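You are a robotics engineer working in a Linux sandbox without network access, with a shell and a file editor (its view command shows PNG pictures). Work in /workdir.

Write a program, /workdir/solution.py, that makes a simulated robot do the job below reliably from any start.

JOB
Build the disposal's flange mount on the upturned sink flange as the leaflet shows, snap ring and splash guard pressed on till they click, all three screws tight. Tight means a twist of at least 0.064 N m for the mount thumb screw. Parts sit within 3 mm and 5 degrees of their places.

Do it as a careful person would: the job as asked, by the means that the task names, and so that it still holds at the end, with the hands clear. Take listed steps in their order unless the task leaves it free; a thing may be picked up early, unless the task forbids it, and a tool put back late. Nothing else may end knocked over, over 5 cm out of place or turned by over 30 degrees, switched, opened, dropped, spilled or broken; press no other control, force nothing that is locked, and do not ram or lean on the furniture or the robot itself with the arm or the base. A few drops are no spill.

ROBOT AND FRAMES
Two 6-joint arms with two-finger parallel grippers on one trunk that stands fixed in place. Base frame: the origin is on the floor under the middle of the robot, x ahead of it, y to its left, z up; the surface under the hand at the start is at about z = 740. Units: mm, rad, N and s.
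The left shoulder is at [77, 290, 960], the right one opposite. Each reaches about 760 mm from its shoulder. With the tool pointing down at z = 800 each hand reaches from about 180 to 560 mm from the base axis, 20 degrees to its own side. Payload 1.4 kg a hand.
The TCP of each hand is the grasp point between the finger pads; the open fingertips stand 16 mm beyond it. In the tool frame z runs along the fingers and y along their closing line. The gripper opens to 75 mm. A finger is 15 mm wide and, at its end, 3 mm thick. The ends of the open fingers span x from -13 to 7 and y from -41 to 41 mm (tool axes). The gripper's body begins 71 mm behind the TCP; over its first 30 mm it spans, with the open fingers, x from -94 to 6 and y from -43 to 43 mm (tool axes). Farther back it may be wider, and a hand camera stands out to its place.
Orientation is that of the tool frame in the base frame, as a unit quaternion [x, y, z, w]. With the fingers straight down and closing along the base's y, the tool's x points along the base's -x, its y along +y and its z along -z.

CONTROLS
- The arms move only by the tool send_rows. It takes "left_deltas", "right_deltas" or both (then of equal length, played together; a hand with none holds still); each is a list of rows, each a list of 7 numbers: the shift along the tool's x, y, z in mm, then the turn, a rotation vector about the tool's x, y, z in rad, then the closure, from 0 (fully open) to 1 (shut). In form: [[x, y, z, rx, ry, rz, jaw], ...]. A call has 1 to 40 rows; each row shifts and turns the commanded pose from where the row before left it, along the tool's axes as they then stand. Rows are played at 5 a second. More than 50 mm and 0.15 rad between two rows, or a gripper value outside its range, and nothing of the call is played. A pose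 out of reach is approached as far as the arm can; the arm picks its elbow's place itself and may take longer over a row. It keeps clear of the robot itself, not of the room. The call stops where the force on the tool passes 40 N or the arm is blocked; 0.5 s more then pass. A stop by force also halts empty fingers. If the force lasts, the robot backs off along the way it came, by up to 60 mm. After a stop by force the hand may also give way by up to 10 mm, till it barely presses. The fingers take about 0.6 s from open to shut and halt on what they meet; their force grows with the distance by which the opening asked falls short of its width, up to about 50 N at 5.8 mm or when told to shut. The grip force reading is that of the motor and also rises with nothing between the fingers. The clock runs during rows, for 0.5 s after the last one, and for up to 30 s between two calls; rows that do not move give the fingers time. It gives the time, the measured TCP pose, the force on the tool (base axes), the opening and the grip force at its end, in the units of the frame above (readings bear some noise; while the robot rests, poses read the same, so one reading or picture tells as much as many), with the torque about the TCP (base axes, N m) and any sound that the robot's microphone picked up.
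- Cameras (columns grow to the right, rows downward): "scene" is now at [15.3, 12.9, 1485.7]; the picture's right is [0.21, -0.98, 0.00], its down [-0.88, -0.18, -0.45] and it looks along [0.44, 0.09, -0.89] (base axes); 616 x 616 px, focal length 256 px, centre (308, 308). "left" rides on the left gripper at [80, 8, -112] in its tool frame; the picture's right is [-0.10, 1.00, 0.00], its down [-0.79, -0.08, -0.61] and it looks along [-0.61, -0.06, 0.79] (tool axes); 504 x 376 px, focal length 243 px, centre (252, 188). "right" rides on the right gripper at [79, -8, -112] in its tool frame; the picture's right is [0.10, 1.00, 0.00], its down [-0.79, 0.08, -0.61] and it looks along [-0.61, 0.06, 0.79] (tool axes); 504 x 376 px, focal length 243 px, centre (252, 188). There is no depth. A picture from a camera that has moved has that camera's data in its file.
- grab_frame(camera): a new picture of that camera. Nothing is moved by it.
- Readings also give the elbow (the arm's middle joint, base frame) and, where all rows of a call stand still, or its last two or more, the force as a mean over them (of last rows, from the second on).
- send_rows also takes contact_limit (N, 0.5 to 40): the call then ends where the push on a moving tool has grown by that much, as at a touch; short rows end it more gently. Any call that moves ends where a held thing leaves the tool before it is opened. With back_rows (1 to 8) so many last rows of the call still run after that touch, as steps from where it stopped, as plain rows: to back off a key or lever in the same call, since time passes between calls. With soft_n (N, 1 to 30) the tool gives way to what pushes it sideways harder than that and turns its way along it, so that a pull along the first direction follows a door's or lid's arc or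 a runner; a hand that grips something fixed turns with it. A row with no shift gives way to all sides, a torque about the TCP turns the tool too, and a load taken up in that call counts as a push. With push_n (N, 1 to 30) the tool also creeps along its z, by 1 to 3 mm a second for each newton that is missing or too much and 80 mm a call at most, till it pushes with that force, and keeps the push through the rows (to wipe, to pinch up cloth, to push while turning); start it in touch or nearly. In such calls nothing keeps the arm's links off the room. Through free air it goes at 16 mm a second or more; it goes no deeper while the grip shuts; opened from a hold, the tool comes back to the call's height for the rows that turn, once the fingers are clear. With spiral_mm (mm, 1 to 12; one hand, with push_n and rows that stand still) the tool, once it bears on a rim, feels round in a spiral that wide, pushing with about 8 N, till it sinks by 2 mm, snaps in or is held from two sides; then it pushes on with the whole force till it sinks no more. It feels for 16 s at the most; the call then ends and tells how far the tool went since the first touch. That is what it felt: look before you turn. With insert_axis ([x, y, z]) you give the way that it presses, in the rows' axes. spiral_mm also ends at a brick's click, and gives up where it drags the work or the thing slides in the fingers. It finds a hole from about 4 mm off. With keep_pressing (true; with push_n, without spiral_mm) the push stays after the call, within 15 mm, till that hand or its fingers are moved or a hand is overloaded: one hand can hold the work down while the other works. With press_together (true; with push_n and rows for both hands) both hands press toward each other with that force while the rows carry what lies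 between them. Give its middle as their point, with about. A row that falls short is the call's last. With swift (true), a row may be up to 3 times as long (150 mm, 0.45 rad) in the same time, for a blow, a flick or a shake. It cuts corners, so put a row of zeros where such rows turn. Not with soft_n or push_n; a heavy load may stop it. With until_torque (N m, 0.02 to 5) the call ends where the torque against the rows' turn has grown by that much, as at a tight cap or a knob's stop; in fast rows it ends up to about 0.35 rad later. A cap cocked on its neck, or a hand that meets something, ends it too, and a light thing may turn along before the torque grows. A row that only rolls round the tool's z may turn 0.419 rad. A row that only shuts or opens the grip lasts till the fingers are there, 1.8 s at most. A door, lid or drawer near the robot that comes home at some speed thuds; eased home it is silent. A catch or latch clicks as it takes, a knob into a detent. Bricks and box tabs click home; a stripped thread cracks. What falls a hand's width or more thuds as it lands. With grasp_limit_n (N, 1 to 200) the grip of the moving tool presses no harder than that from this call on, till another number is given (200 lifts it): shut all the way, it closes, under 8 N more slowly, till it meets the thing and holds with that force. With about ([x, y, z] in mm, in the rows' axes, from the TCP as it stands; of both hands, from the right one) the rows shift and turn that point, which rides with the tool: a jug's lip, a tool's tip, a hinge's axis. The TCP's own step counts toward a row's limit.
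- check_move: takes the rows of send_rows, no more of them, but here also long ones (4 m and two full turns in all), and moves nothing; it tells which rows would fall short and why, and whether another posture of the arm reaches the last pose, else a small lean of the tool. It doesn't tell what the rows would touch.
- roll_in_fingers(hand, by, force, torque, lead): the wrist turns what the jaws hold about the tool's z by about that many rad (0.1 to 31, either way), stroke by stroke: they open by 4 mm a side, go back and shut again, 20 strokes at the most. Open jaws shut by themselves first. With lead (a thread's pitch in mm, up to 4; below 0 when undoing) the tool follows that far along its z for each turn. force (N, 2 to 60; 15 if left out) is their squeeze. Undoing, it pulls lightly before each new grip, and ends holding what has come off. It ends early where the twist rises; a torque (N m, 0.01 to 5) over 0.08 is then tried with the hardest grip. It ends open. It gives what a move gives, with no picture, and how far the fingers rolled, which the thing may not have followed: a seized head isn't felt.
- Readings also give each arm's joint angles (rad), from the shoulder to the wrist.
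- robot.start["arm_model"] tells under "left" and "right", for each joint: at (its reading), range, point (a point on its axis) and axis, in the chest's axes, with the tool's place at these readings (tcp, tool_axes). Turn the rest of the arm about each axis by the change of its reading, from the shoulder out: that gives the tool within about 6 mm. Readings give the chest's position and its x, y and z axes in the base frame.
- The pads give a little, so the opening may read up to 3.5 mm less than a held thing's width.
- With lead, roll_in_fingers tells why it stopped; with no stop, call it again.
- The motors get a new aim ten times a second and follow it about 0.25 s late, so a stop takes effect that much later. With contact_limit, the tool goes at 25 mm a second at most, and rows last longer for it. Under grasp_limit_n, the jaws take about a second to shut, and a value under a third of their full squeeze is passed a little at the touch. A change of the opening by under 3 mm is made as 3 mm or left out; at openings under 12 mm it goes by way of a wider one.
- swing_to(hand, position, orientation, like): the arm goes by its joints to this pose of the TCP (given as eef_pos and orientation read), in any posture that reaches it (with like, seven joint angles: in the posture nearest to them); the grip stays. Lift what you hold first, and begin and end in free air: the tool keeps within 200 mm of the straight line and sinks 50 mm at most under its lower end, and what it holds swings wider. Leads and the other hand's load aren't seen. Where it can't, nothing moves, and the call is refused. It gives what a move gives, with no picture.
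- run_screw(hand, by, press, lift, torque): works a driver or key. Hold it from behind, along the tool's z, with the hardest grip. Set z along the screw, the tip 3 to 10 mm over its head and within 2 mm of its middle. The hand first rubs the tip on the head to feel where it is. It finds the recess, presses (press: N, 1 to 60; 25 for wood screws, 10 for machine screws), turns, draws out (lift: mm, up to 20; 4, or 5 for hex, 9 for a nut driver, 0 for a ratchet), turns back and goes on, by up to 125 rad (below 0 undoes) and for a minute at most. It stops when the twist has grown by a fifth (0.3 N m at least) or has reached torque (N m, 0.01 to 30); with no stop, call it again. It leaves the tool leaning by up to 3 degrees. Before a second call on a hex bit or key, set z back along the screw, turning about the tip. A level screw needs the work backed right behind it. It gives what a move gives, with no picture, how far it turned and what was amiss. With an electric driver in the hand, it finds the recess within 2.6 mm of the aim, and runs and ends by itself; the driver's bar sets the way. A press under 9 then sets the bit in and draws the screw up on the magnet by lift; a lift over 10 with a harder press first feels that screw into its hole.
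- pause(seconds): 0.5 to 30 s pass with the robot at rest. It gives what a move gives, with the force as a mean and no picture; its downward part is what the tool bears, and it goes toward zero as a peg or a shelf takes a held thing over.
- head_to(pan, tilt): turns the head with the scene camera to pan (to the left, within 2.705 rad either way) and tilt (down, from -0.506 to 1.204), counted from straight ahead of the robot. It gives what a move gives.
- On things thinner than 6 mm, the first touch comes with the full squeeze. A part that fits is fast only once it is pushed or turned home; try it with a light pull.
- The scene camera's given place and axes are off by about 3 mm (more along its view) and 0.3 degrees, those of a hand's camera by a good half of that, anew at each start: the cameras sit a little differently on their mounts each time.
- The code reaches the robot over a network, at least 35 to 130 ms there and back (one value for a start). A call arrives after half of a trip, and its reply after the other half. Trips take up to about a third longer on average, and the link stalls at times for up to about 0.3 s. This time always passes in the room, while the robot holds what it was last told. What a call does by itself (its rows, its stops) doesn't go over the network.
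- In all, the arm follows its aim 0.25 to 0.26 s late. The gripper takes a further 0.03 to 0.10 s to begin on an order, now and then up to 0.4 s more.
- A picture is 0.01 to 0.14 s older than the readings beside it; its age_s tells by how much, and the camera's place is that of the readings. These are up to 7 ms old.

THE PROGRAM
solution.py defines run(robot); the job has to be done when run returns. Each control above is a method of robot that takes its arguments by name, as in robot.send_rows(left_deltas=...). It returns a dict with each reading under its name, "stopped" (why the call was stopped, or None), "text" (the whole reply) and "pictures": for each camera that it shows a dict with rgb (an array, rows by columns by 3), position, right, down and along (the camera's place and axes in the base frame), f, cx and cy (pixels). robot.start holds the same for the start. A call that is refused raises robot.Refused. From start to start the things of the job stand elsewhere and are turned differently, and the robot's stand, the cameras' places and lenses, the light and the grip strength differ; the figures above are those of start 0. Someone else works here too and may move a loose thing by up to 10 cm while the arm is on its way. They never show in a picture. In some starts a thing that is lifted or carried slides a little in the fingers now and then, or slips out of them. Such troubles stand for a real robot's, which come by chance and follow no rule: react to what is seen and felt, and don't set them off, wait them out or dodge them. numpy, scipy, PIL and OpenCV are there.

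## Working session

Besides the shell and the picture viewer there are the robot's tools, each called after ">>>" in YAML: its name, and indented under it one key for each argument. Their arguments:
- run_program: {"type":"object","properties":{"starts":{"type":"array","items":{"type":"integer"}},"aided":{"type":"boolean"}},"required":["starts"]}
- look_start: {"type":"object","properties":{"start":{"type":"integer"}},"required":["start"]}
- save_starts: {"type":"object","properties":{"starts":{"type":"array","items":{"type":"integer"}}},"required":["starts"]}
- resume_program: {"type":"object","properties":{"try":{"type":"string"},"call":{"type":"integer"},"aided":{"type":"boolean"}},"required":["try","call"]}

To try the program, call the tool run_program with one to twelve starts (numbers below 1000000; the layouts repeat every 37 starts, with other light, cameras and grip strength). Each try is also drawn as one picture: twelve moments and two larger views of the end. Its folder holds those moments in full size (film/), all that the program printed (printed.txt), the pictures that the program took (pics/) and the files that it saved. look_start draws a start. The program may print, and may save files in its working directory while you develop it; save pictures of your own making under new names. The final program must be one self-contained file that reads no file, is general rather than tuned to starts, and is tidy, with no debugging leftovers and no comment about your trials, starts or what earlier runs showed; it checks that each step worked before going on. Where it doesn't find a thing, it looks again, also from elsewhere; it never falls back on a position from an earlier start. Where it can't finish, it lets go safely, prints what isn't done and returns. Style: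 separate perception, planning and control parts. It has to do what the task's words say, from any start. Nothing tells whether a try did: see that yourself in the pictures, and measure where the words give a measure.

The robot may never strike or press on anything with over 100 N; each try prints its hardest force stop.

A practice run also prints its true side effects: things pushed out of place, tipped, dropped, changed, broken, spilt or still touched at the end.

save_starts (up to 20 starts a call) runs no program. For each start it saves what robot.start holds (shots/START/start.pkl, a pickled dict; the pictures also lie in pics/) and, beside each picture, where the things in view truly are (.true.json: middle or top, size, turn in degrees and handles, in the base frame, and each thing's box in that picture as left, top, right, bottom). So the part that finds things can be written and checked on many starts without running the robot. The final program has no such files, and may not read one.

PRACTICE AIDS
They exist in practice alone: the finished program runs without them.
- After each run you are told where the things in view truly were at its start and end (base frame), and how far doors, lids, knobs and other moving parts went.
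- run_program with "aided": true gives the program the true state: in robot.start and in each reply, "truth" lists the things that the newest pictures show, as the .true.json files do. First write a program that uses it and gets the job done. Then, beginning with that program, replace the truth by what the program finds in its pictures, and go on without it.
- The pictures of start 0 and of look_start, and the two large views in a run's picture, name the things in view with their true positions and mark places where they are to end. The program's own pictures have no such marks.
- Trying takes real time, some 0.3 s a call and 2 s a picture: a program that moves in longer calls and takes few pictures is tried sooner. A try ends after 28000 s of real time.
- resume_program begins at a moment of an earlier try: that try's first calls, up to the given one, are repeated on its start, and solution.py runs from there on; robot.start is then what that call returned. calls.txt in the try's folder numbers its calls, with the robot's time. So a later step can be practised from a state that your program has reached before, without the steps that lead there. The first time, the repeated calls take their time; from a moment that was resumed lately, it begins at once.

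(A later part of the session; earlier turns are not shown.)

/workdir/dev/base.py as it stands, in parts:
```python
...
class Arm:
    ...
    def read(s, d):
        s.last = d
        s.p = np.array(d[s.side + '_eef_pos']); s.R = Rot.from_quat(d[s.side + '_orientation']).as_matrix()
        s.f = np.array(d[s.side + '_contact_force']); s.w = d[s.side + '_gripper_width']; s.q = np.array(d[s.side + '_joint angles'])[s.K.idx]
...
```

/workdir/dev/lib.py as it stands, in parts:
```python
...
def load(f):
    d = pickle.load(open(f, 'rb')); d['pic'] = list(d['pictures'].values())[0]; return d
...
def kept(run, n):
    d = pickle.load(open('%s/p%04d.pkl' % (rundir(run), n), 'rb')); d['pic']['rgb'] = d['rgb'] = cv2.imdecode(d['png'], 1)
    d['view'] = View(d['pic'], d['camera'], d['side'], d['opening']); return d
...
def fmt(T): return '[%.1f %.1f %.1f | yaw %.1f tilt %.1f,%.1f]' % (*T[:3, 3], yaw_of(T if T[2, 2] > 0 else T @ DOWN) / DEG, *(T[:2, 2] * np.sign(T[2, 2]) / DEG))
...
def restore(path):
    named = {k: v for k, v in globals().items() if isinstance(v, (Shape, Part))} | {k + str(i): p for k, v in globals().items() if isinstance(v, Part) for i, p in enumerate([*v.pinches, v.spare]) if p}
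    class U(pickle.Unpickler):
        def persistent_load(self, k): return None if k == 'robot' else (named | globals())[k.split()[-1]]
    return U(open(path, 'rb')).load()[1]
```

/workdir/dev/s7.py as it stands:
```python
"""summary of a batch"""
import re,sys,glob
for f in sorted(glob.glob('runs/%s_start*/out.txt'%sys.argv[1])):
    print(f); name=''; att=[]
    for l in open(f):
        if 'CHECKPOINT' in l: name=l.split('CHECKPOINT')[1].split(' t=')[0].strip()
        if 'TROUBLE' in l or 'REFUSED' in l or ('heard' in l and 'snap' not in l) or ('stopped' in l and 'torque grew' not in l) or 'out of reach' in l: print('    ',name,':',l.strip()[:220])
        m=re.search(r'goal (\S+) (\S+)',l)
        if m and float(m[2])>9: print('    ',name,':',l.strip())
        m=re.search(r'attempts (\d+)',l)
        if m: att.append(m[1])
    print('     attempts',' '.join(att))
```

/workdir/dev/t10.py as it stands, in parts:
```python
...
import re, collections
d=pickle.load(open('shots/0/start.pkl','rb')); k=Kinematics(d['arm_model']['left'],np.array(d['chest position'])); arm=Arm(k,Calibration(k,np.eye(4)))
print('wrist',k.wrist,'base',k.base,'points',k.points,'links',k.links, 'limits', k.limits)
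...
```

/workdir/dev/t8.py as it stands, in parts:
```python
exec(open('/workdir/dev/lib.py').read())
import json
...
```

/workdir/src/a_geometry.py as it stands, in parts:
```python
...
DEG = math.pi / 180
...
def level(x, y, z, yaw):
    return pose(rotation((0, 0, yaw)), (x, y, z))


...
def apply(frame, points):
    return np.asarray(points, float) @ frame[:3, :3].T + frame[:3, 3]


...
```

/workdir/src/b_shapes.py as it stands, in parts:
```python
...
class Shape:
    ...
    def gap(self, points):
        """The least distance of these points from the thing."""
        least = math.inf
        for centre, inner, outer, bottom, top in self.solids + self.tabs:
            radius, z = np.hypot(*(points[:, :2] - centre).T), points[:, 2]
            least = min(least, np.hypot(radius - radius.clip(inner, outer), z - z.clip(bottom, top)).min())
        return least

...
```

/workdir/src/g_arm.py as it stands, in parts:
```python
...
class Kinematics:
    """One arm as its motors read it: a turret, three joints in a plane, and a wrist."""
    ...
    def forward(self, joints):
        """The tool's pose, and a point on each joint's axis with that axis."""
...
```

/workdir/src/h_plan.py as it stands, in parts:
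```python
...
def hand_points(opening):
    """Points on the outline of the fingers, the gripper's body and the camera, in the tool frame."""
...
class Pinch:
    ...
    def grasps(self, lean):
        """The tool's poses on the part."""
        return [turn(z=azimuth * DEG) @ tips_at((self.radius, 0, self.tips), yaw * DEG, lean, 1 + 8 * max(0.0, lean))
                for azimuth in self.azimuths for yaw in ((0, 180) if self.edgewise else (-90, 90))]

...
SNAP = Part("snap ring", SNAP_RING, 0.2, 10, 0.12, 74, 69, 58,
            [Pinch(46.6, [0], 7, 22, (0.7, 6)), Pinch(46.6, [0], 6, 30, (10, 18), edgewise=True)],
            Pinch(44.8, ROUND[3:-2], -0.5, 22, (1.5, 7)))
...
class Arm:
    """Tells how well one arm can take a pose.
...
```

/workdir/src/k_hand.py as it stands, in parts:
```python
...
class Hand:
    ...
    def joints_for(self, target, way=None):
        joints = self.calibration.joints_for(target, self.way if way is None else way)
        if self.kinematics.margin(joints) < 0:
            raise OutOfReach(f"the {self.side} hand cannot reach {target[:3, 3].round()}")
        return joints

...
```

```bash
cd /workdir; python3 dev/s7.py 046; grep -c sway runs/046*/out.txt; sed -n '/CHECKPOINT put on the snap/,$p' runs/046_start16/out.txt | grep -v settle | cut -c1-230
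```

```text
runs/046_start1/out.txt
     attempts 2 1 1 1 1 1 1 1
runs/046_start10/out.txt
     attempts 1 1 2 6 1 1 1 1
runs/046_start11/out.txt
     attempts 1 1 1 1 1 2 1 1
runs/046_start12/out.txt
     attempts 1 1 2 1 1 1 1 1
runs/046_start13/out.txt
     attempts 1 1 1 1 2 3 1 1
runs/046_start14/out.txt
     put on the backup ring : 154 TROUBLE the backup ring is no longer where it was pick
     attempts 1 1 1 1 1 1 1 1
runs/046_start15/out.txt
     attempts 1 1 1 2 1 1 1 1
runs/046_start16/out.txt
     put on the snap ring : 245    [t=348 send_rows {}] ["right hand out of reach, approached as far as the arm can: row 14 (row 14: the arm would meet the robot's body; short by 4.0 mm and 0.087 rad)"]
     put on the snap ring : 246    REFUSED swing_to it found no way there; nothing moved
     put on the snap ring : 246 TROUBLE the right hand fell short swing
     put on the snap ring : 258    [t=369 send_rows {}] ["right hand out of reach, approached as far as the arm can: row 14 (row 14: the arm would meet the robot's body; short by 3.0 mm and 0.07 rad)"]
     put on the snap ring : 259    REFUSED swing_to it found no way there; nothing moved
     put on the snap ring : 259 TROUBLE the right hand fell short swing
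     put on the snap ring : 271    [t=389 send_rows {}] ["right hand out of reach, approached as far as the arm can: row 14 (row 14: the arm would meet the robot's body; short by 3.0 mm and 0.07 rad)"]
     put on the snap ring : 272    REFUSED swing_to it found no way there; nothing moved
     put on the snap ring : 272 TROUBLE the right hand fell short swing
     put on the snap ring : 284    [t=409 send_rows {}] ["right hand out of reach, approached as far as the arm can: row 14 (row 14: the arm would meet the robot's body; short by 3.0 mm and 0.07 rad)"]
     put on the snap ring : 285    REFUSED swing_to it found no way there; nothing moved
     put on the snap ring : 285 TROUBLE the right hand fell short swing
     attempts 1 1 2
runs/046_start18/out.txt
     attempts 1 1 1 1 1 1 1 1
runs/046_start20/out.txt
     attempts 4 1 1 1 1 1 1 1
runs/046_start31/out.txt
     put on the fiber gasket : 72 TROUBLE the sink flange is no longer where it was bring_board
     put on the mounting ring : 197    [t=267 send_rows {}] ['stopped in row 3 (right hand): the held thing left the tool; the commanded pose is now the measured one']
     put on the mounting ring : 198 TROUBLE the right hand was stopped move
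     attempts 1 1 1 1 1 1 1 2
runs/046_start5/out.txt
     attempts 1 1 1 1 1 1 1 1
runs/046_start1/out.txt:11
runs/046_start10/out.txt:8
runs/046_start11/out.txt:5
runs/046_start12/out.txt:9
runs/046_start13/out.txt:20
runs/046_start14/out.txt:6
runs/046_start15/out.txt:7
runs/046_start16/out.txt:4
runs/046_start18/out.txt:7
runs/046_start20/out.txt:7
runs/046_start31/out.txt:10
runs/046_start5/out.txt:5
 236 CHECKPOINT put on the snap ring t=331
 236    pull [0. 0. 0.]
 243       found snap ring sup 0.86 merit 0.86 [209.3 -262.6 754.8 | yaw -0.0 tilt -0.9,-1.0] TRUE (219 -261 752 y26 t1)
 243       profile 29 peak 0.29 rival 0.04
 243    plan right 0.29498608966013895 [46.6 -1.0 23.0 | yaw -90.0 tilt -0.0,0.0] turned False
 245    [t=348 send_rows {}] ["right hand out of reach, approached as far as the arm can: row 14 (row 14: the arm would meet the robot's body; short by 4.0 mm and 0.087 rad)"]
 246    REFUSED swing_to it found no way there; nothing moved
 246 TROUBLE the right hand fell short swing
 250       board sup 0.94 merit 0.94 [330.6 -22.1 739.4 | yaw -169.8 tilt 0.1,0.2] TRUE (340 -23 740 y-170 t0)
 250    pull [0. 0. 0.]
 256       found snap ring sup 0.85 merit 0.85 [209.6 -262.5 754.9 | yaw -0.0 tilt -1.0,-1.1] TRUE (219 -261 752 y26 t1)
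 256       profile 30 peak 0.28 rival 0.01
 256    plan right 0.2951201142648782 [46.6 -1.0 23.0 | yaw -90.0 tilt -0.0,0.0] turned False
 258    [t=369 send_rows {}] ["right hand out of reach, approached as far as the arm can: row 14 (row 14: the arm would meet the robot's body; short by 3.0 mm and 0.07 rad)"]
 259    REFUSED swing_to it found no way there; nothing moved
 259 TROUBLE the right hand fell short swing
 263       board sup 0.94 merit 0.94 [330.8 -21.4 739.5 | yaw -169.7 tilt 0.1,-0.0] TRUE (340 -23 740 y-170 t0)
 263    pull [0. 0. 0.]
 269       found snap ring sup 0.81 merit 0.81 [209.6 -262.4 754.1 | yaw -0.0 tilt -1.1,-1.1] TRUE (219 -261 752 y26 t1)
 269       profile 29 peak 0.28 rival 0.05
 269    plan right 0.29502600206502827 [46.6 -1.0 23.0 | yaw -90.0 tilt -0.0,0.0] turned False
 271    [t=389 send_rows {}] ["right hand out of reach, approached as far as the arm can: row 14 (row 14: the arm would meet the robot's body; short by 3.0 mm and 0.07 rad)"]
 272    REFUSED swing_to it found no way there; nothing moved
 272 TROUBLE the right hand fell short swing
 276       board sup 0.93 merit 0.93 [330.8 -22.3 739.5 | yaw -169.9 tilt 0.1,0.1] TRUE (340 -23 740 y-170 t0)
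 276    pull [0. 0. 0.]
 282       found snap ring sup 0.81 merit 0.81 [209.7 -262.6 754.5 | yaw -0.0 tilt -1.0,-0.9] TRUE (219 -261 752 y26 t1)
 282       profile 29 peak 0.27 rival 0.04
 282    plan right 0.6670658743915062 [46.6 -1.0 23.0 | yaw -90.0 tilt -0.0,0.0] turned False
 284    [t=409 send_rows {}] ["right hand out of reach, approached as far as the arm can: row 14 (row 14: the arm would meet the robot's body; short by 3.0 mm and 0.07 rad)"]
 285    REFUSED swing_to it found no way there; nothing moved
 285 TROUBLE the right hand fell short swing
 287 END t=412
```

```bash
cd /workdir; cat dev/x_body.py; ls runs | head -60 | tr '\n' ' '; grep -l "check_move" runs/*/calls.txt; python3 - <<'E'
import pickle
d=pickle.load(open('shots/16/start.pkl','rb'))
for k,v in d['arm_model']['right'].items(): print(k,v)
print(d['text'][-1500:])
E
```

```text
def run(robot):
    hand = Hand(robot, 'left'); rng = np.random.default_rng(int(abs(robot.start['left_eef_pos'][0]) * 10)); out = []
    hand.grip(0); k = hand.kinematics
    while len(out) < 330:
        p = np.array([rng.uniform(170, 340), rng.uniform(100, 450), rng.uniform(760, 990)])
        yaw = hand.arm.heading(p) + rng.uniform(-104, 104) * DEG; lean = rng.uniform(-10, 35) * DEG
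        T = pose(attitude(yaw, lean), p); j = k.solve(T)
        if k.margin(j) < 0.06: continue
        body = hand.arm.body.gap(apply(T, hand_points(0)))
        if body < 0.1: continue
        W = apply(T, k.wrist)
        if hand.arm.distance(W) > 190: continue
        h = hand.arm.heading(p); mid = pose(T, (*(k.base[:2] + 330 * np.array([math.cos(h), math.sin(h)])), max(p[2], 900)))
        rows = []; last = hand.aim
        for F in (pose(DOWN, mid[:3, 3]), mid, T):
            s = inverse(last) @ F; last = F; rows.append([*map(float, s[:3, 3]), *map(float, rotation_vector(s)), 1.0])
        try: text = robot.check_move(left_deltas=rows)['text']
        except robot.Refused as e: text = 'REFUSED ' + str(e)
        out.append((T, j, body, text))
    pickle.dump(out, open('body.pkl', 'wb'))
002_start1 004_start0 005_start0 006_start26 007_start17 007_start36 007_start7 008_start17 008_start7 009_start17 009_start7 010_start7 011_start7 012_start7 013_start7 014_start7 015_start7 016_start7 017_start7 018_start7 019_start7 020_start7 021_start7 022_start7 023_start7 024_start7 025_start7 026_start7 027_start7 028_start7 029_start10 030_start10 031_start10 032_start7 033_start7 034_start7 035_start7 036_start0 036_start1 036_start13 036_start18 036_start24 036_start31 036_start5 036_start7 037_start0 037_start1 037_start13 037_start24 037_start5 037_start7 038_start0 038_start1 038_start5 038_start7 039_start0 039_start7 040_start0 040_start1 040_start13 runs/034_start7/calls.txt
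runs/035_start7/calls.txt
runs/039_start0/calls.txt
runs/039_start7/calls.txt
at [0.06336, 0.18553, 0.0, 1.49994, 1.44077, 1.56434, 0.06301]
range [[-2.58309, 3.01942], [-1.53589, 2.05949], [0.0, 0.0], [0.03491, 3.05433], [-1.53589, 1.53589], [0.03491, 3.10669], [-2.05949, 2.05949]]
point [[60.0, -300.0, -40.9], [80.0, -298.7, 0.0], [80.0, -298.7, 0.0], [128.6, -295.6, 259.5], [378.3, -279.8, 291.0], [418.9, -277.3, 217.7], [380.0, -279.5, 181.8]]
axis [[0.0, 0.0, 1.0], [-0.0633, 0.998, 0.0], [0.0, 0.0, 0.0], [-0.0633, 0.998, 0.0], [-0.0633, 0.998, 0.0], [-0.9979, -0.0633, -0.0154], [0.015, 0.0075, -0.9999]]
slides [False, False, False, False, False, False, False]
tcp [338.0, -278.5, 50.1]
tool_axes [[-0.9999, -0.0002, -0.015], [-0.0003, 1.0, 0.0075], [0.015, 0.0075, -0.9999]]
clock: 0.0
left_eef_pos: [272.3, -10.6, 972.2]
left_orientation: [0.002, 1.0, -0.007, 0.0]
left_contact_force: [0.3, 0.1, 0.0]
left_wrist_torque: [-0.01, 0.0, 0.01]
left_gripper_width: 75.0
left_gripper_force: 0.0
left_joint angles: [0.878, 0.51, 0.0, 1.213, 1.407, 1.562, 0.874]
left_elbow: [155.0, 184.9, 1190.2]
right_eef_pos: [338.0, -278.6, 1010.1]
right_orientation: [0.0, 1.0, 0.004, 0.008]
right_contact_force: [0.0, -1.5, 0.4]
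right_wrist_torque: [0.0, 0.0, 0.03]
right_gripper_width: 75.0
right_gripper_force: 0.1
right_joint angles: [0.063, 0.185, 0.0, 1.499, 1.44, 1.564, 0.063]
right_elbow: [129.0, -296.0, 1219.0]
chest position: [-0.1, 0.0, 960.1]
chest axes: [[1.0, 0.0, 0.0], [0.0, 1.0, 0.0], [0.0, 0.0, 1.0]]
```

View /workdir/runs/046_start16/film.png

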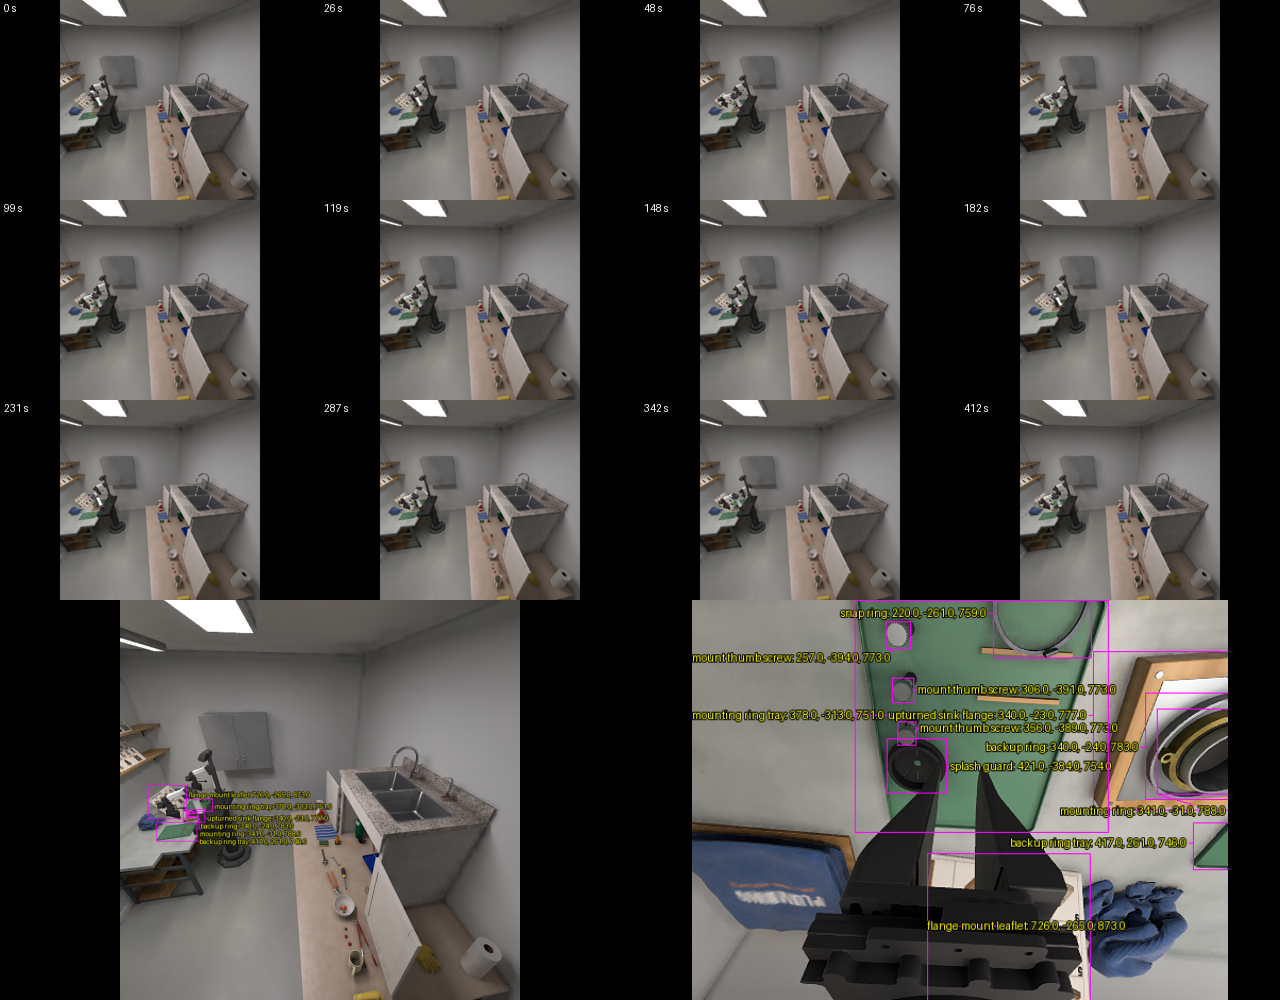

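```bash
cd /workdir; cat > dev/t.py <<'E'
exec(open('/workdir/dev/lib.py').read())
job=restore('runs/046_start16/ck0236.pkl'); h=job.hands[1]; arm=h.arm
d=kept('046_start16',243); print(fmt(d['tool']))
frame=level(209.3,-262.6,754.8,29*DEG); g=SNAP.pinches[0].grasps(0)[0]; T=frame@g; T[2,3]=875
j0=d['joints']; j1=h.calibration.joints_for(T)
for k in range(0,21):
    j=j0+(j1-j0)*k/20; R=h.kinematics.forward(j)[0]; print(k,fmt(R),'%.1f'%arm.body.gap(apply(R,hand_points(22))),j)
for r in ('039_start0','039_start7'):
    B=pickle.load(open('runs/%s/body.pkl'%r,'rb')); bad=[(b,t) for T,j,b,t in B if 'body' in t]
    print(len(B),len(bad))
    for T,j,b,t in B:
        if 'body' in t: print(fmt(T),'old %.0f new %.0f'%(b,min(Arm(Kinematics(pickle.load(open('shots/0/start.pkl','rb'))['arm_model']['left'],np.array([0,0,960.])),None).body.gap(apply(T,hand_points(0))),999)),t[:150].replace('\n',' '))
E
python3 dev/t.py | cut -c1-260 | head -70
```

```text
[206.3 -309.8 876.1 | yaw 84.0 tilt -2.3,-19.5]
0 [214.5 -313.2 879.9 | yaw 83.3 tilt -6.2,-18.2] 23.4 [-0.17 -0.49  2.57  1.    1.23 -1.62]
1 [211.5 -313.4 879.7 | yaw 76.1 tilt -5.8,-17.3] 21.8 [-0.16 -0.47  2.56  0.99  1.25 -1.48]
2 [208.8 -312.9 879.6 | yaw 68.8 tilt -5.5,-16.5] 18.6 [-0.15 -0.46  2.56  0.99  1.27 -1.34]
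3 [206.3 -311.7 879.8 | yaw 61.5 tilt -5.2,-15.6] 17.8 [-0.13 -0.44  2.55  0.98  1.28 -1.2 ]
4 [204.3 -309.8 880.2 | yaw 54.2 tilt -5.0,-14.7] 19.8 [-0.12 -0.42  2.54  0.97  1.3  -1.06]
5 [202.7 -307.2 880.6 | yaw 47.0 tilt -4.7,-13.8] 24.5 [-0.1  -0.41  2.53  0.96  1.32 -0.92]
6 [201.7 -304.0 881.1 | yaw 39.7 tilt -4.5,-12.9] 31.7 [-0.09 -0.39  2.52  0.95  1.34 -0.78]
7 [201.4 -300.3 881.7 | yaw 32.4 tilt -4.3,-12.0] 14.8 [-0.08 -0.38  2.51  0.95  1.35 -0.63]
8 [201.6 -296.2 882.2 | yaw 25.1 tilt -4.1,-11.1] 0.0 [-0.06 -0.36  2.5   0.94  1.37 -0.49]
9 [202.6 -291.6 882.6 | yaw 17.8 tilt -4.0,-10.2] 0.0 [-0.05 -0.35  2.49  0.93  1.39 -0.35]
10 [204.4 -286.6 883.0 | yaw 10.6 tilt -3.9,-9.3] 0.0 [-0.03 -0.33  2.49  0.92  1.41 -0.21]
11 [206.8 -281.5 883.2 | yaw 3.3 tilt -3.8,-8.4] 0.0 [-0.02 -0.32  2.48  0.92  1.42 -0.07]
12 [210.1 -276.2 883.2 | yaw -4.0 tilt -3.7,-7.4] 0.0 [-0.01 -0.3   2.47  0.91  1.44  0.07]
13 [214.1 -270.8 883.1 | yaw -11.3 tilt -3.7,-6.5] 0.0 [ 0.01 -0.28  2.46  0.9   1.46  0.21]
14 [218.9 -265.5 882.8 | yaw -18.6 tilt -3.7,-5.6] 5.2 [ 0.02 -0.27  2.45  0.89  1.48  0.35]
15 [224.3 -260.2 882.3 | yaw -25.8 tilt -3.7,-4.6] 25.3 [ 0.04 -0.25  2.44  0.88  1.49  0.49]
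16 [230.5 -255.2 881.7 | yaw -33.1 tilt -3.7,-3.7] 46.9 [ 0.05 -0.24  2.43  0.88  1.51  0.63]
17 [237.3 -250.5 880.9 | yaw -40.4 tilt -3.8,-2.8] 64.1 [ 0.06 -0.22  2.42  0.87  1.53  0.77]
18 [244.7 -246.1 879.9 | yaw -47.7 tilt -3.9,-1.8] 66.4 [ 0.08 -0.21  2.42  0.86  1.54  0.91]
19 [252.6 -242.1 878.9 | yaw -55.0 tilt -4.0,-0.9] 71.2 [ 0.09 -0.19  2.41  0.85  1.56  1.05]
20 [260.9 -238.7 877.8 | yaw -62.3 tilt -4.2,0.0] 76.8 [ 0.11 -0.17  2.4   0.85  1.58  1.19]
330 7
[177.5 401.7 813.0 | yaw -39.3 tilt -10.1,8.3] old 3 new 3 left hand would fall short: row 3 (row 3: the arm would meet the robot's body; short by 15.0 mm and 0.0 rad; no clear posture reaches the last pose fr
[187.5 314.2 823.0 | yaw -36.1 tilt -19.2,14.0] old 0 new 0 left hand would fall short: row 3 (row 3: the arm would meet the robot's body; short by 5.0 mm and 0.0 rad; no clear posture reaches the last pose fro
[249.1 244.1 895.5 | yaw -14.9 tilt -20.2,5.4] old 2 new 2 left hand would fall short: row 3 (row 3: the arm would meet the robot's body; short by 8.0 mm and 0.0 rad; no clear posture reaches the last pose fro
[182.2 237.7 970.0 | yaw -24.6 tilt -25.3,11.6] old 4 new 0 left hand would fall short: row 3 (row 3: the arm would meet the robot's body; short by 31.0 mm and 0.0 rad; no clear posture reaches the last pose fr
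[187.2 175.0 805.9 | yaw -138.8 tilt 15.2,13.3] old 2 new 2 left hand would fall short: row 3 (row 3: the arm would meet the robot's body; short by 17.0 mm and 0.0 rad; no clear posture reaches the last pose fr
[184.8 413.6 826.5 | yaw 144.7 tilt 10.2,-7.2] old 5 new 5 left hand would fall short: row 3 (row 3: the arm would meet the robot's body; short by 15.0 mm and 0.0 rad; no clear posture reaches the last pose fr
[170.9 396.7 847.1 | yaw 105.4 tilt 4.2,-15.3] old 10 new 10 left hand would fall short: row 3 (row 3: the arm would meet the robot's body; short by 4.0 mm and 0.0 rad; no clear posture reaches the last pose fro
330 15
[170.2 240.4 873.9 | yaw 5.7 tilt -15.2,-1.5] old 1 new 1 left hand would fall short: row 3 (row 3: the arm would meet the robot's body; short by 23.0 mm and 0.0 rad; no clear posture reaches the last pose fr
[277.0 282.7 797.7 | yaw 42.5 tilt -23.7,-21.7] old 3 new 3 left hand would fall short: row 3 (row 3: the arm would meet the robot's body; short by 17.0 mm and 0.0 rad; no clear posture reaches the last pose fr
[186.6 149.9 868.0 | yaw -38.4 tilt -13.3,10.6] old 5 new 6 left hand would fall short: row 3 (row 3: the arm would meet the robot's body; short by 6.0 mm and 0.0 rad; no clear posture reaches the last pose fro
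[186.9 306.2 935.6 | yaw 7.9 tilt -14.6,-2.0] old 3 new 0 left hand would fall short: row 3 (row 3: the arm would meet the robot's body; short by 35.0 mm and 0.0 rad; no clear posture reaches the last pose fr
[264.7 294.7 775.8 | yaw 51.0 tilt -17.2,-21.3] old 7 new 7 left hand would fall short: row 3 (row 3: the arm would meet the robot's body; short by 11.0 mm and 0.0 rad; no clear posture reaches the last pose fr
[174.5 362.7 834.9 | yaw 94.9 tilt 0.4,-5.1] old 4 new 4 left hand would fall short: row 3 (row 3: the arm would meet the robot's body; short by 4.0 mm and 0.0 rad; no clear posture reaches the last pose fro
[173.3 224.8 820.4 | yaw -109.3 tilt 5.7,16.3] old 4 new 4 left hand would fall short: row 3 (row 3: the arm would meet the robot's body; short by 13.0 mm and 0.0 rad; no clear posture reaches the last pose fr
[178.9 396.1 818.7 | yaw -61.9 tilt 1.5,-2.8] old 8 new 8 left hand would fall short: row 3 (row 3: the arm would meet the robot's body; short by 3.0 mm and 0.0 rad; no clear posture reaches the last pose fro
[175.8 335.5 917.0 | yaw 14.2 tilt -0.0,-0.0] old 15 new 0 left hand would fall short: row 3 (row 3: the arm would meet the robot's body; short by 17.0 mm and 0.0 rad; no clear posture reaches the last pose fr
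[172.3 260.5 898.7 | yaw -31.0 tilt 7.3,-4.4] old 11 new 0 left hand would fall short: row 3 (row 3: the arm would meet the robot's body; short by 5.0 mm and 0.0 rad; no clear posture reaches the last pose fro
[172.3 386.3 833.7 | yaw 99.4 tilt 1.7,-10.1] old 5 new 5 left hand would fall short: row 3 (row 3: the arm would meet the robot's body; short by 8.0 mm and 0.0 rad; no clear posture reaches the last pose fro
[196.9 414.8 814.1 | yaw 139.7 tilt 1.5,-1.3] old 7 new 7 left hand would fall short: row 3 (row 3: the arm would meet the robot's body; short by 10.0 mm and 0.0 rad; no clear posture reaches the last pose fr
[172.4 332.6 987.2 | yaw 15.4 tilt -29.6,-8.2] old 13 new 0 left hand would fall short: row 3 (row 3: the arm would meet the robot's body; short by 19.0 mm and 0.0 rad; no clear posture reaches the last pose fr
[179.2 379.1 813.2 | yaw 118.2 tilt 4.0,-7.5] old 4 new 4 left hand would fall short: row 3 (row 3: the arm would meet the robot's body; short by 20.0 mm and 0.0 rad; no clear posture reaches the last pose fr
[175.7 429.1 812.9 | yaw -32.5 tilt -6.5,4.1] old 4 new 4 left hand would fall short: row 3 (row 3: the arm would meet the robot's body; short by 13.0 mm and 0.0 rad; no clear posture reaches the last pose fr
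```

```bash
cd /workdir; awk '$1>=143 && $1<=166' runs/046_start14/out.txt | grep -v settle | cut -c1-200; echo; sed -n '/CHECKPOINT put on the snap/,/CHECKPOINT press/p' runs/046_start10/out.txt | grep -E "plan|held|over|goal|gripped" | cut -c1-200; echo;  sed -n '/CHECKPOINT put on the fiber/,/CHECKPOINT put on the back/p' runs/046_start20/out.txt | grep -E "plan|held|over|goal|gripped" | cut -c1-200
```

```text
 146       found backup ring sup 0.92 merit 0.92 [554.5 364.0 745.0 | yaw -0.0 tilt -0.0,-0.1] TRUE (557 365 744 y-19 t0)
 146    plan left 0.06887556938749095 [-66.6 -1.0 20.5 | yaw -90.0 tilt 0.0,0.0] turned False
 151       refit backup ring sup 0.94 first 0.94 share 0.93 [555.1 365.0 744.3 | yaw 0.0 tilt -0.3,0.1] TRUE (557 365 744 y-19 t0)
 154       refit backup ring sup 0.20 first 0.20 share 0.86 [555.5 365.6 744.0 | yaw 0.0 tilt -1.2,0.9] TRUE (494 340 744 y-19 t0)
 154 TROUBLE the backup ring is no longer where it was pick
 160       board sup 0.89 merit 0.89 [425.0 50.5 740.1 | yaw -93.9 tilt 0.3,0.0] TRUE (426 54 740 y-94 t0)
 160    pull [0. 0. 0.]
 163       found backup ring sup 0.95 merit 0.95 [491.7 338.9 744.8 | yaw -0.0 tilt 0.1,0.0] TRUE (494 340 744 y-19 t0)

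 280    plan right 2.3501998255884553 [48.5 -0.0 22.3 | yaw 180.0 tilt 19.6,-0.0] turned False
 295    gripped 12.9
 299       held snap ring open 12.9 sup 0.90 slid [-0.07 -0.82 -0.75 -0.22 -1.07  0.35] 
 299    goal 0.0 0.2555115312230185
 303       held snap ring open 12.9 sup 0.75 slid [-0.16 -0.83 -0.67 -0.2  -1.06  0.29] TRUE (-1 2 108 y-1 t0)
 313       held snap ring open 12.9 sup 0.74 slid [-0.2  -0.73 -0.46 -0.11 -1.31  0.19] TRUE (-3 -1 76 y0 t1)
 313    over [-0.7 -0.7 76.1 | yaw 0.3 tilt 0.1,0.2] f [-0.3 -0.7 -0.1]
 316       held snap ring open 12.9 sup 0.78 slid [-0.23 -0.76 -0.51  0.04 -1.36  0.16] TRUE (-3 -1 74 y0 t1)
 316    over [-0.6 -0.4 74.1 | yaw 0.0 tilt 0.0,-0.3] f [1.3 2.2 2.1]
 321       held snap ring open 12.9 sup 0.77 slid [-0.21 -0.73 -0.54  0.05 -1.37  0.14] TRUE (-2 -0 76 y0 t1)
 321    over [0.3 -0.5 76.3 | yaw 0.1 tilt -0.1,0.2] f [ 1.8 -0.5 -0.3]
 324       held snap ring open 12.9 sup 0.76 slid [-0.23 -0.72 -0.53  0.05 -1.38  0.13] TRUE (-3 0 74 y0 t1)
 324    over [-1.2 0.2 74.6 | yaw 0.1 tilt 0.2,-0.1] f [ 1.4  0.2 -0.3]
 335       held snap ring open 12.9 sup 0.77 slid [-0.28 -0.66 -0.39 -0.01 -1.39  0.12] TRUE (-2 -1 74 y0 t1)
 335    over [0.7 -0.9 75.6 | yaw -0.0 tilt 0.1,0.3] f [3.4 1.7 0.2]
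 338       held snap ring open 12.9 sup 0.83 slid [-0.38 -0.65 -0.32  0.05 -1.36  0.08] TRUE (-2 -0 72 y0 t1)
 338    over [0.5 0.1 72.4 | yaw -0.1 tilt 0.0,-0.2] f [ 0.9  1.1 -1.7]
 349       held snap ring open 12.9 sup 0.79 slid [-0.26 -0.61 -0.31  0.08 -1.28  0.07] TRUE (-0 0 74 y0 t1)
 349    over [2.1 0.6 75.4 | yaw -0.1 tilt -0.4,0.3] f [-0.6 -1.1 -0.8]
 359       held snap ring open 12.9 sup 0.76 slid [-0.22 -0.57 -0.27  0.08 -1.26  0.04] TRUE (-1 1 76 y0 t1)
 359    over [0.8 1.0 77.6 | yaw -0.0 tilt -0.2,0.0] f [1.7 1.1 0.1]
 362       held snap ring open 12.9 sup 0.76 slid [-0.21 -0.57 -0.32  0.02 -1.13  0.03] TRUE (-1 0 70 y0 t1)
 362    over [1.3 0.4 71.6 | yaw 0.0 tilt -0.3,0.0] f [ 1.3  1.3 -0.4]
 373       held snap ring open 12.9 sup 0.73 slid [-0.24 -0.51 -0.16  0.05 -1.17 -0.02] TRUE (-3 -1 76 y0 t1)
 373    over [-0.5 -0.1 76.4 | yaw 0.1 tilt 0.1,-0.0] f [ 2.5  2.  -0.6]
 376       held snap ring open 12.9 sup 0.76 slid [-0.28 -0.51 -0.25  0.1  -1.3  -0.03] TRUE (-3 -1 74 y0 t1)
 376    over [-1.1 -0.5 74.3 | yaw 0.1 tilt 0.4,-0.2] f [0.5 0.9 3. ]
 383       held snap ring open 12.9 sup 0.75 slid [-0.26 -0.49 -0.19  0.1  -1.23 -0.05] TRUE (-1 0 76 y0 t1)
 383    over [0.7 0.2 77.0 | yaw -0.1 tilt 0.1,-0.2] f [ 0.   0.2 -0.1]
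 386       held snap ring open 12.9 sup 0.67 slid [-0.21 -0.49 -0.35  0.1  -1.24  0.  ] TRUE (-1 -1 70 y0 t1)
 386    over [1.4 -0.5 70.2 | yaw -0.1 tilt -0.1,-0.2] f [ 0.3 -0.5 -0.1]

  70    plan left 1.1 [73.9 0.0 20.2 | yaw 0.0 tilt -9.9,-0.0] turned False
  85    gripped 14.7
  89       held fiber gasket open 14.7 sup 0.65 slid [-1.15 -0.16 -1.49 -2.7   2.17 -0.05] 
  89    goal 0.0 0.0
  94       held fiber gasket open 14.7 sup 0.80 slid [-3.18  1.18  0.41 -0.06  4.79  0.78] TRUE (-1 1 105 y-2 t2)
 100       held fiber gasket open 14.7 sup 0.78 slid [-2.78  1.41  0.2   0.31  4.14  0.78] TRUE (-4 -1 78 y0 t4)
 100    over [-0.7 -0.1 77.0 | yaw -0.1 tilt -0.9,0.3] f [-0.3  0.6 -0.4]
 103       held fiber gasket open 14.7 sup 0.85 slid [-3.83  1.09  0.7  -0.06  5.    0.93] TRUE (-3 -1 72 y0 t4)
 103    over [1.6 -1.1 70.8 | yaw -0.0 tilt 0.3,-0.3] f [-1.3  0.6  2.7]
 108       held fiber gasket open 14.7 sup 0.78 slid [-2.72  1.47  0.03  0.45  4.12  1.28] TRUE (-5 0 78 y0 t4)
 108    over [-2.5 0.8 76.7 | yaw -0.4 tilt -1.0,0.4] f [-0.3  0.2  0.5]
 112       held fiber gasket open 14.7 sup 0.77 slid [-2.62  1.54  0.08  0.62  3.81  1.32] TRUE (-4 0 78 y1 t3)
 112    over [-1.2 0.6 77.3 | yaw 0.1 tilt 0.1,-0.0] f [0.4 1.3 0.1]
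 115       held fiber gasket open 14.7 sup 0.87 slid [-3.85  0.95  0.46 -0.33  5.22  0.9 ] TRUE (-3 -1 72 y1 t3)
 115    over [1.3 -0.7 70.9 | yaw 0.8 tilt 1.3,-0.7] f [-0.1  0.3  4.1]
 124       held fiber gasket open 14.7 sup 0.79 slid [-2.75  1.47 -0.08  0.44  4.22  1.29] TRUE (-5 1 77 y0 t4)
 124    over [-2.3 1.6 76.0 | yaw -0.6 tilt -1.3,0.6] f [0.1 1.  0.8]
 134       held fiber gasket open 14.7 sup 0.78 slid [-2.82  1.46  0.03  0.51  4.28  1.28] TRUE (-3 -1 79 y1 t3)
 134    over [-0.5 0.5 78.2 | yaw -0.2 tilt 0.1,0.2] f [-0.3 -0.1  1.1]
 137       held fiber gasket open 14.7 sup 0.86 slid [-4.08  0.85  0.62 -0.37  5.39  0.83] TRUE (-4 -1 73 y1 t3)
 137    over [0.5 -0.1 71.8 | yaw 0.7 tilt 1.1,-0.7] f [ 0.8 -0.1  6. ]
 146       held fiber gasket open 14.7 sup 0.78 slid [-2.84  1.22 -0.12  0.09  4.41  1.14] TRUE (-5 1 79 y0 t4)
 146    over [-2.0 1.5 77.8 | yaw -0.5 tilt -1.0,0.4] f [0.2 0.1 0.8]
 152       held fiber gasket open 14.7 sup 0.78 slid [-2.86  1.24 -0.05  0.16  4.43  1.14] TRUE (-3 1 79 y1 t3)
 152    over [-0.6 1.7 78.3 | yaw 0.2 tilt -0.1,0.3] f [ 0.7  1.1 -0.3]
 155       held fiber gasket open 14.7 sup 0.88 slid [-3.52  0.88  0.31 -0.38  4.86  0.86] TRUE (-1 1 65 y1 t4)
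 155    over [2.2 0.4 63.6 | yaw 0.6 tilt 0.2,-0.7] f [0.2 0.7 0.7]
```

```bash
cd /workdir; python3 dev/vm.py 3 c 046_start20 89 94 103 046_start10 299 313 324
```

```text
(no output)
```

View /workdir/m.png

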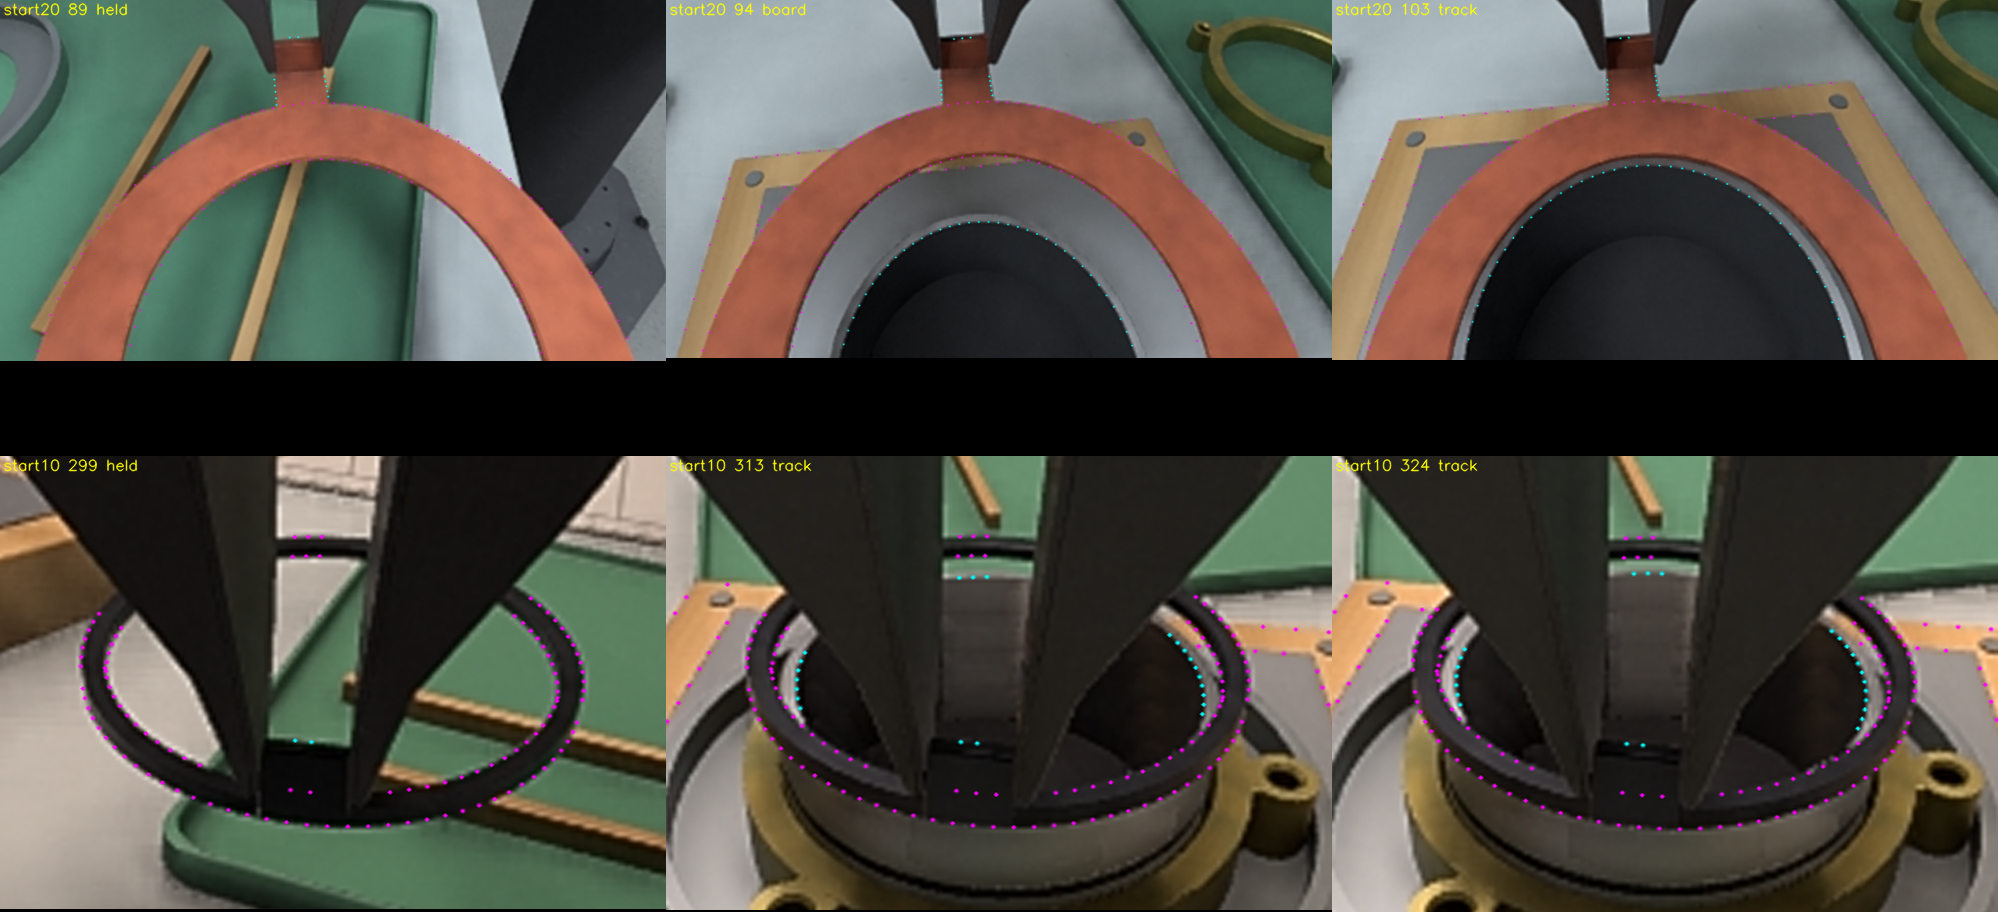

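```bash
cd /workdir; cat dev/s5.py; python3 dev/s5.py 044 046 2>&1 | tail -30
```

```text
"""jumps of the held pose"""
import re,sys,glob,numpy as np
np.set_printoptions(precision=1,suppress=True)
for f in sorted(glob.glob('runs/%s_start*/out.txt'%sys.argv[1])):
    last=None; picks=0
    for l in open(f):
        if 'gripped' in l: last=np.zeros(6); op=float(l.split()[-1]); picks+=1; lastline=''
        m=re.search(r'held (.*) open (\S+) sup (\S+) slid \[(.*?)\]',l)
        if m and last is not None:
            v=np.array(m[4].split(),float)
            if (np.abs(v-last)[:3].max()>3 or np.abs(v-last)[3:].max()>4.5 or abs(float(m[2])-op)>.6 or float(m[3])<.5): print(f.split('/')[1],l.split()[0],m[1],'sup',m[3],'open',op,m[2],last,v)
            last=v; op=float(m[2])
    print(f,picks,'picks')
044_start2 138 backup ring sup 0.87 open 2.9 2.9 [0. 0. 0. 0. 0. 0.] [-4.8 -0.2 -1.4 -0.2 -0.2 -0.1]
044_start2 142 backup ring sup 0.87 open 2.9 2.2 [-4.8 -0.2 -1.4 -0.2 -0.2 -0.1] [-6.8 -0.5 -0.4  0.2  0.4  1.6]
044_start2 837 splash guard sup 0.92 open 4.1 4.0 [0. 0. 0. 0. 0. 0.] [-5.4  0.3  0.1  0.4  0.2 -8.4]
runs/044_start2/out.txt 9 picks
044_start3 207 mounting ring sup 0.69 open 6.2 6.2 [0. 0. 0. 0. 0. 0.] [-3.1 -0.4  0.7 -0.5 -0.2  3.5]
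044_start3 782 splash guard sup 0.87 open 4.6 4.6 [0. 0. 0. 0. 0. 0.] [-3.8  0.  -0.4  1.   0.8 -6.2]
runs/044_start3/out.txt 10 picks
044_start31 135 backup ring sup 0.93 open 2.9 2.9 [0. 0. 0. 0. 0. 0.] [-5.2 -0.6  0.3  0.2 -0.1  0.1]
044_start31 931 splash guard sup 0.85 open 4.3 4.3 [0. 0. 0. 0. 0. 0.] [-3.9 -0.9  0.1 -0.4 -0.2 -5.9]
runs/044_start31/out.txt 10 picks
044_start4 106 backup ring sup 0.94 open 2.4 2.2 [0. 0. 0. 0. 0. 0.] [-8.  -0.5 -1.5 -0.  -0.4 -2.5]
044_start4 144 mounting ring sup 0.82 open 6.2 6.2 [0. 0. 0. 0. 0. 0.] [-3.2  0.8 -0.   0.2  0.2  3.9]
044_start4 737 splash guard sup 0.89 open 4.1 4.1 [0. 0. 0. 0. 0. 0.] [-6.1  0.4  0.3 -1.5 -0.2  2.3]
runs/044_start4/out.txt 8 picks
044_start6 130 backup ring sup 0.83 open 2.0 2.0 [0. 0. 0. 0. 0. 0.] [-7.5 -0.7 -0.   0.2 -0.4  2.1]
044_start6 180 mounting ring sup 0.71 open 6.2 6.2 [0. 0. 0. 0. 0. 0.] [-3.1 -0.4  0.6 -0.6 -0.5 -3.5]
044_start6 816 splash guard sup 0.87 open 4.0 4.0 [0. 0. 0. 0. 0. 0.] [-3.2  0.8 -0.7  0.4  1.5 -5.5]
044_start6 832 splash guard sup 0.70 open 4.0 4.0 [-2.9  1.1 -0.5 -0.3  1.7 -5.2] [-2.9  1.2 -0.5  1.   1.6  1.8]
runs/044_start6/out.txt 9 picks
044_start7 135 backup ring sup 0.88 open 2.6 2.6 [0. 0. 0. 0. 0. 0.] [-6.  -0.6 -0.5  0.5  0.1  0.8]
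044_start7 148 backup ring sup 0.78 open 2.6 1.4 [-6.1 -0.4  0.1  0.5  0.   1. ] [-8.9  0.5 10.4  6.1  3.7 -0.3]
044_start7 176 mounting ring sup 0.81 open 7.6 7.6 [0. 0. 0. 0. 0. 0.] [-3.3 -0.2 -0.3  0.7  0.3 -2.8]
044_start7 240 snap ring sup 0.82 open 2.8 2.8 [0. 0. 0. 0. 0. 0.] [ 4.   0.4  0.4  0.  -0.6  0.6]
044_start7 834 splash guard sup 0.86 open 4.1 4.1 [0. 0. 0. 0. 0. 0.] [-3.7 -0.7 -0.6  1.1  0.9 -6.2]
runs/044_start7/out.txt 10 picks
044_start8 225 mounting ring sup 0.74 open 7.5 7.5 [0. 0. 0. 0. 0. 0.] [-3.4  0.2  0.4 -1.2 -0.3 -3.5]
044_start8 845 splash guard sup 0.87 open 4.2 4.2 [0. 0. 0. 0. 0. 0.] [-4.8 -0.3 -1.4  0.6  0.4 -7.2]
runs/044_start8/out.txt 8 picks
044_start9 136 backup ring sup 0.92 open 3.1 3.1 [0. 0. 0. 0. 0. 0.] [-3.7  1.1 -0.6 -0.3 -0.1  3.2]
runs/044_start9/out.txt 10 picks
```

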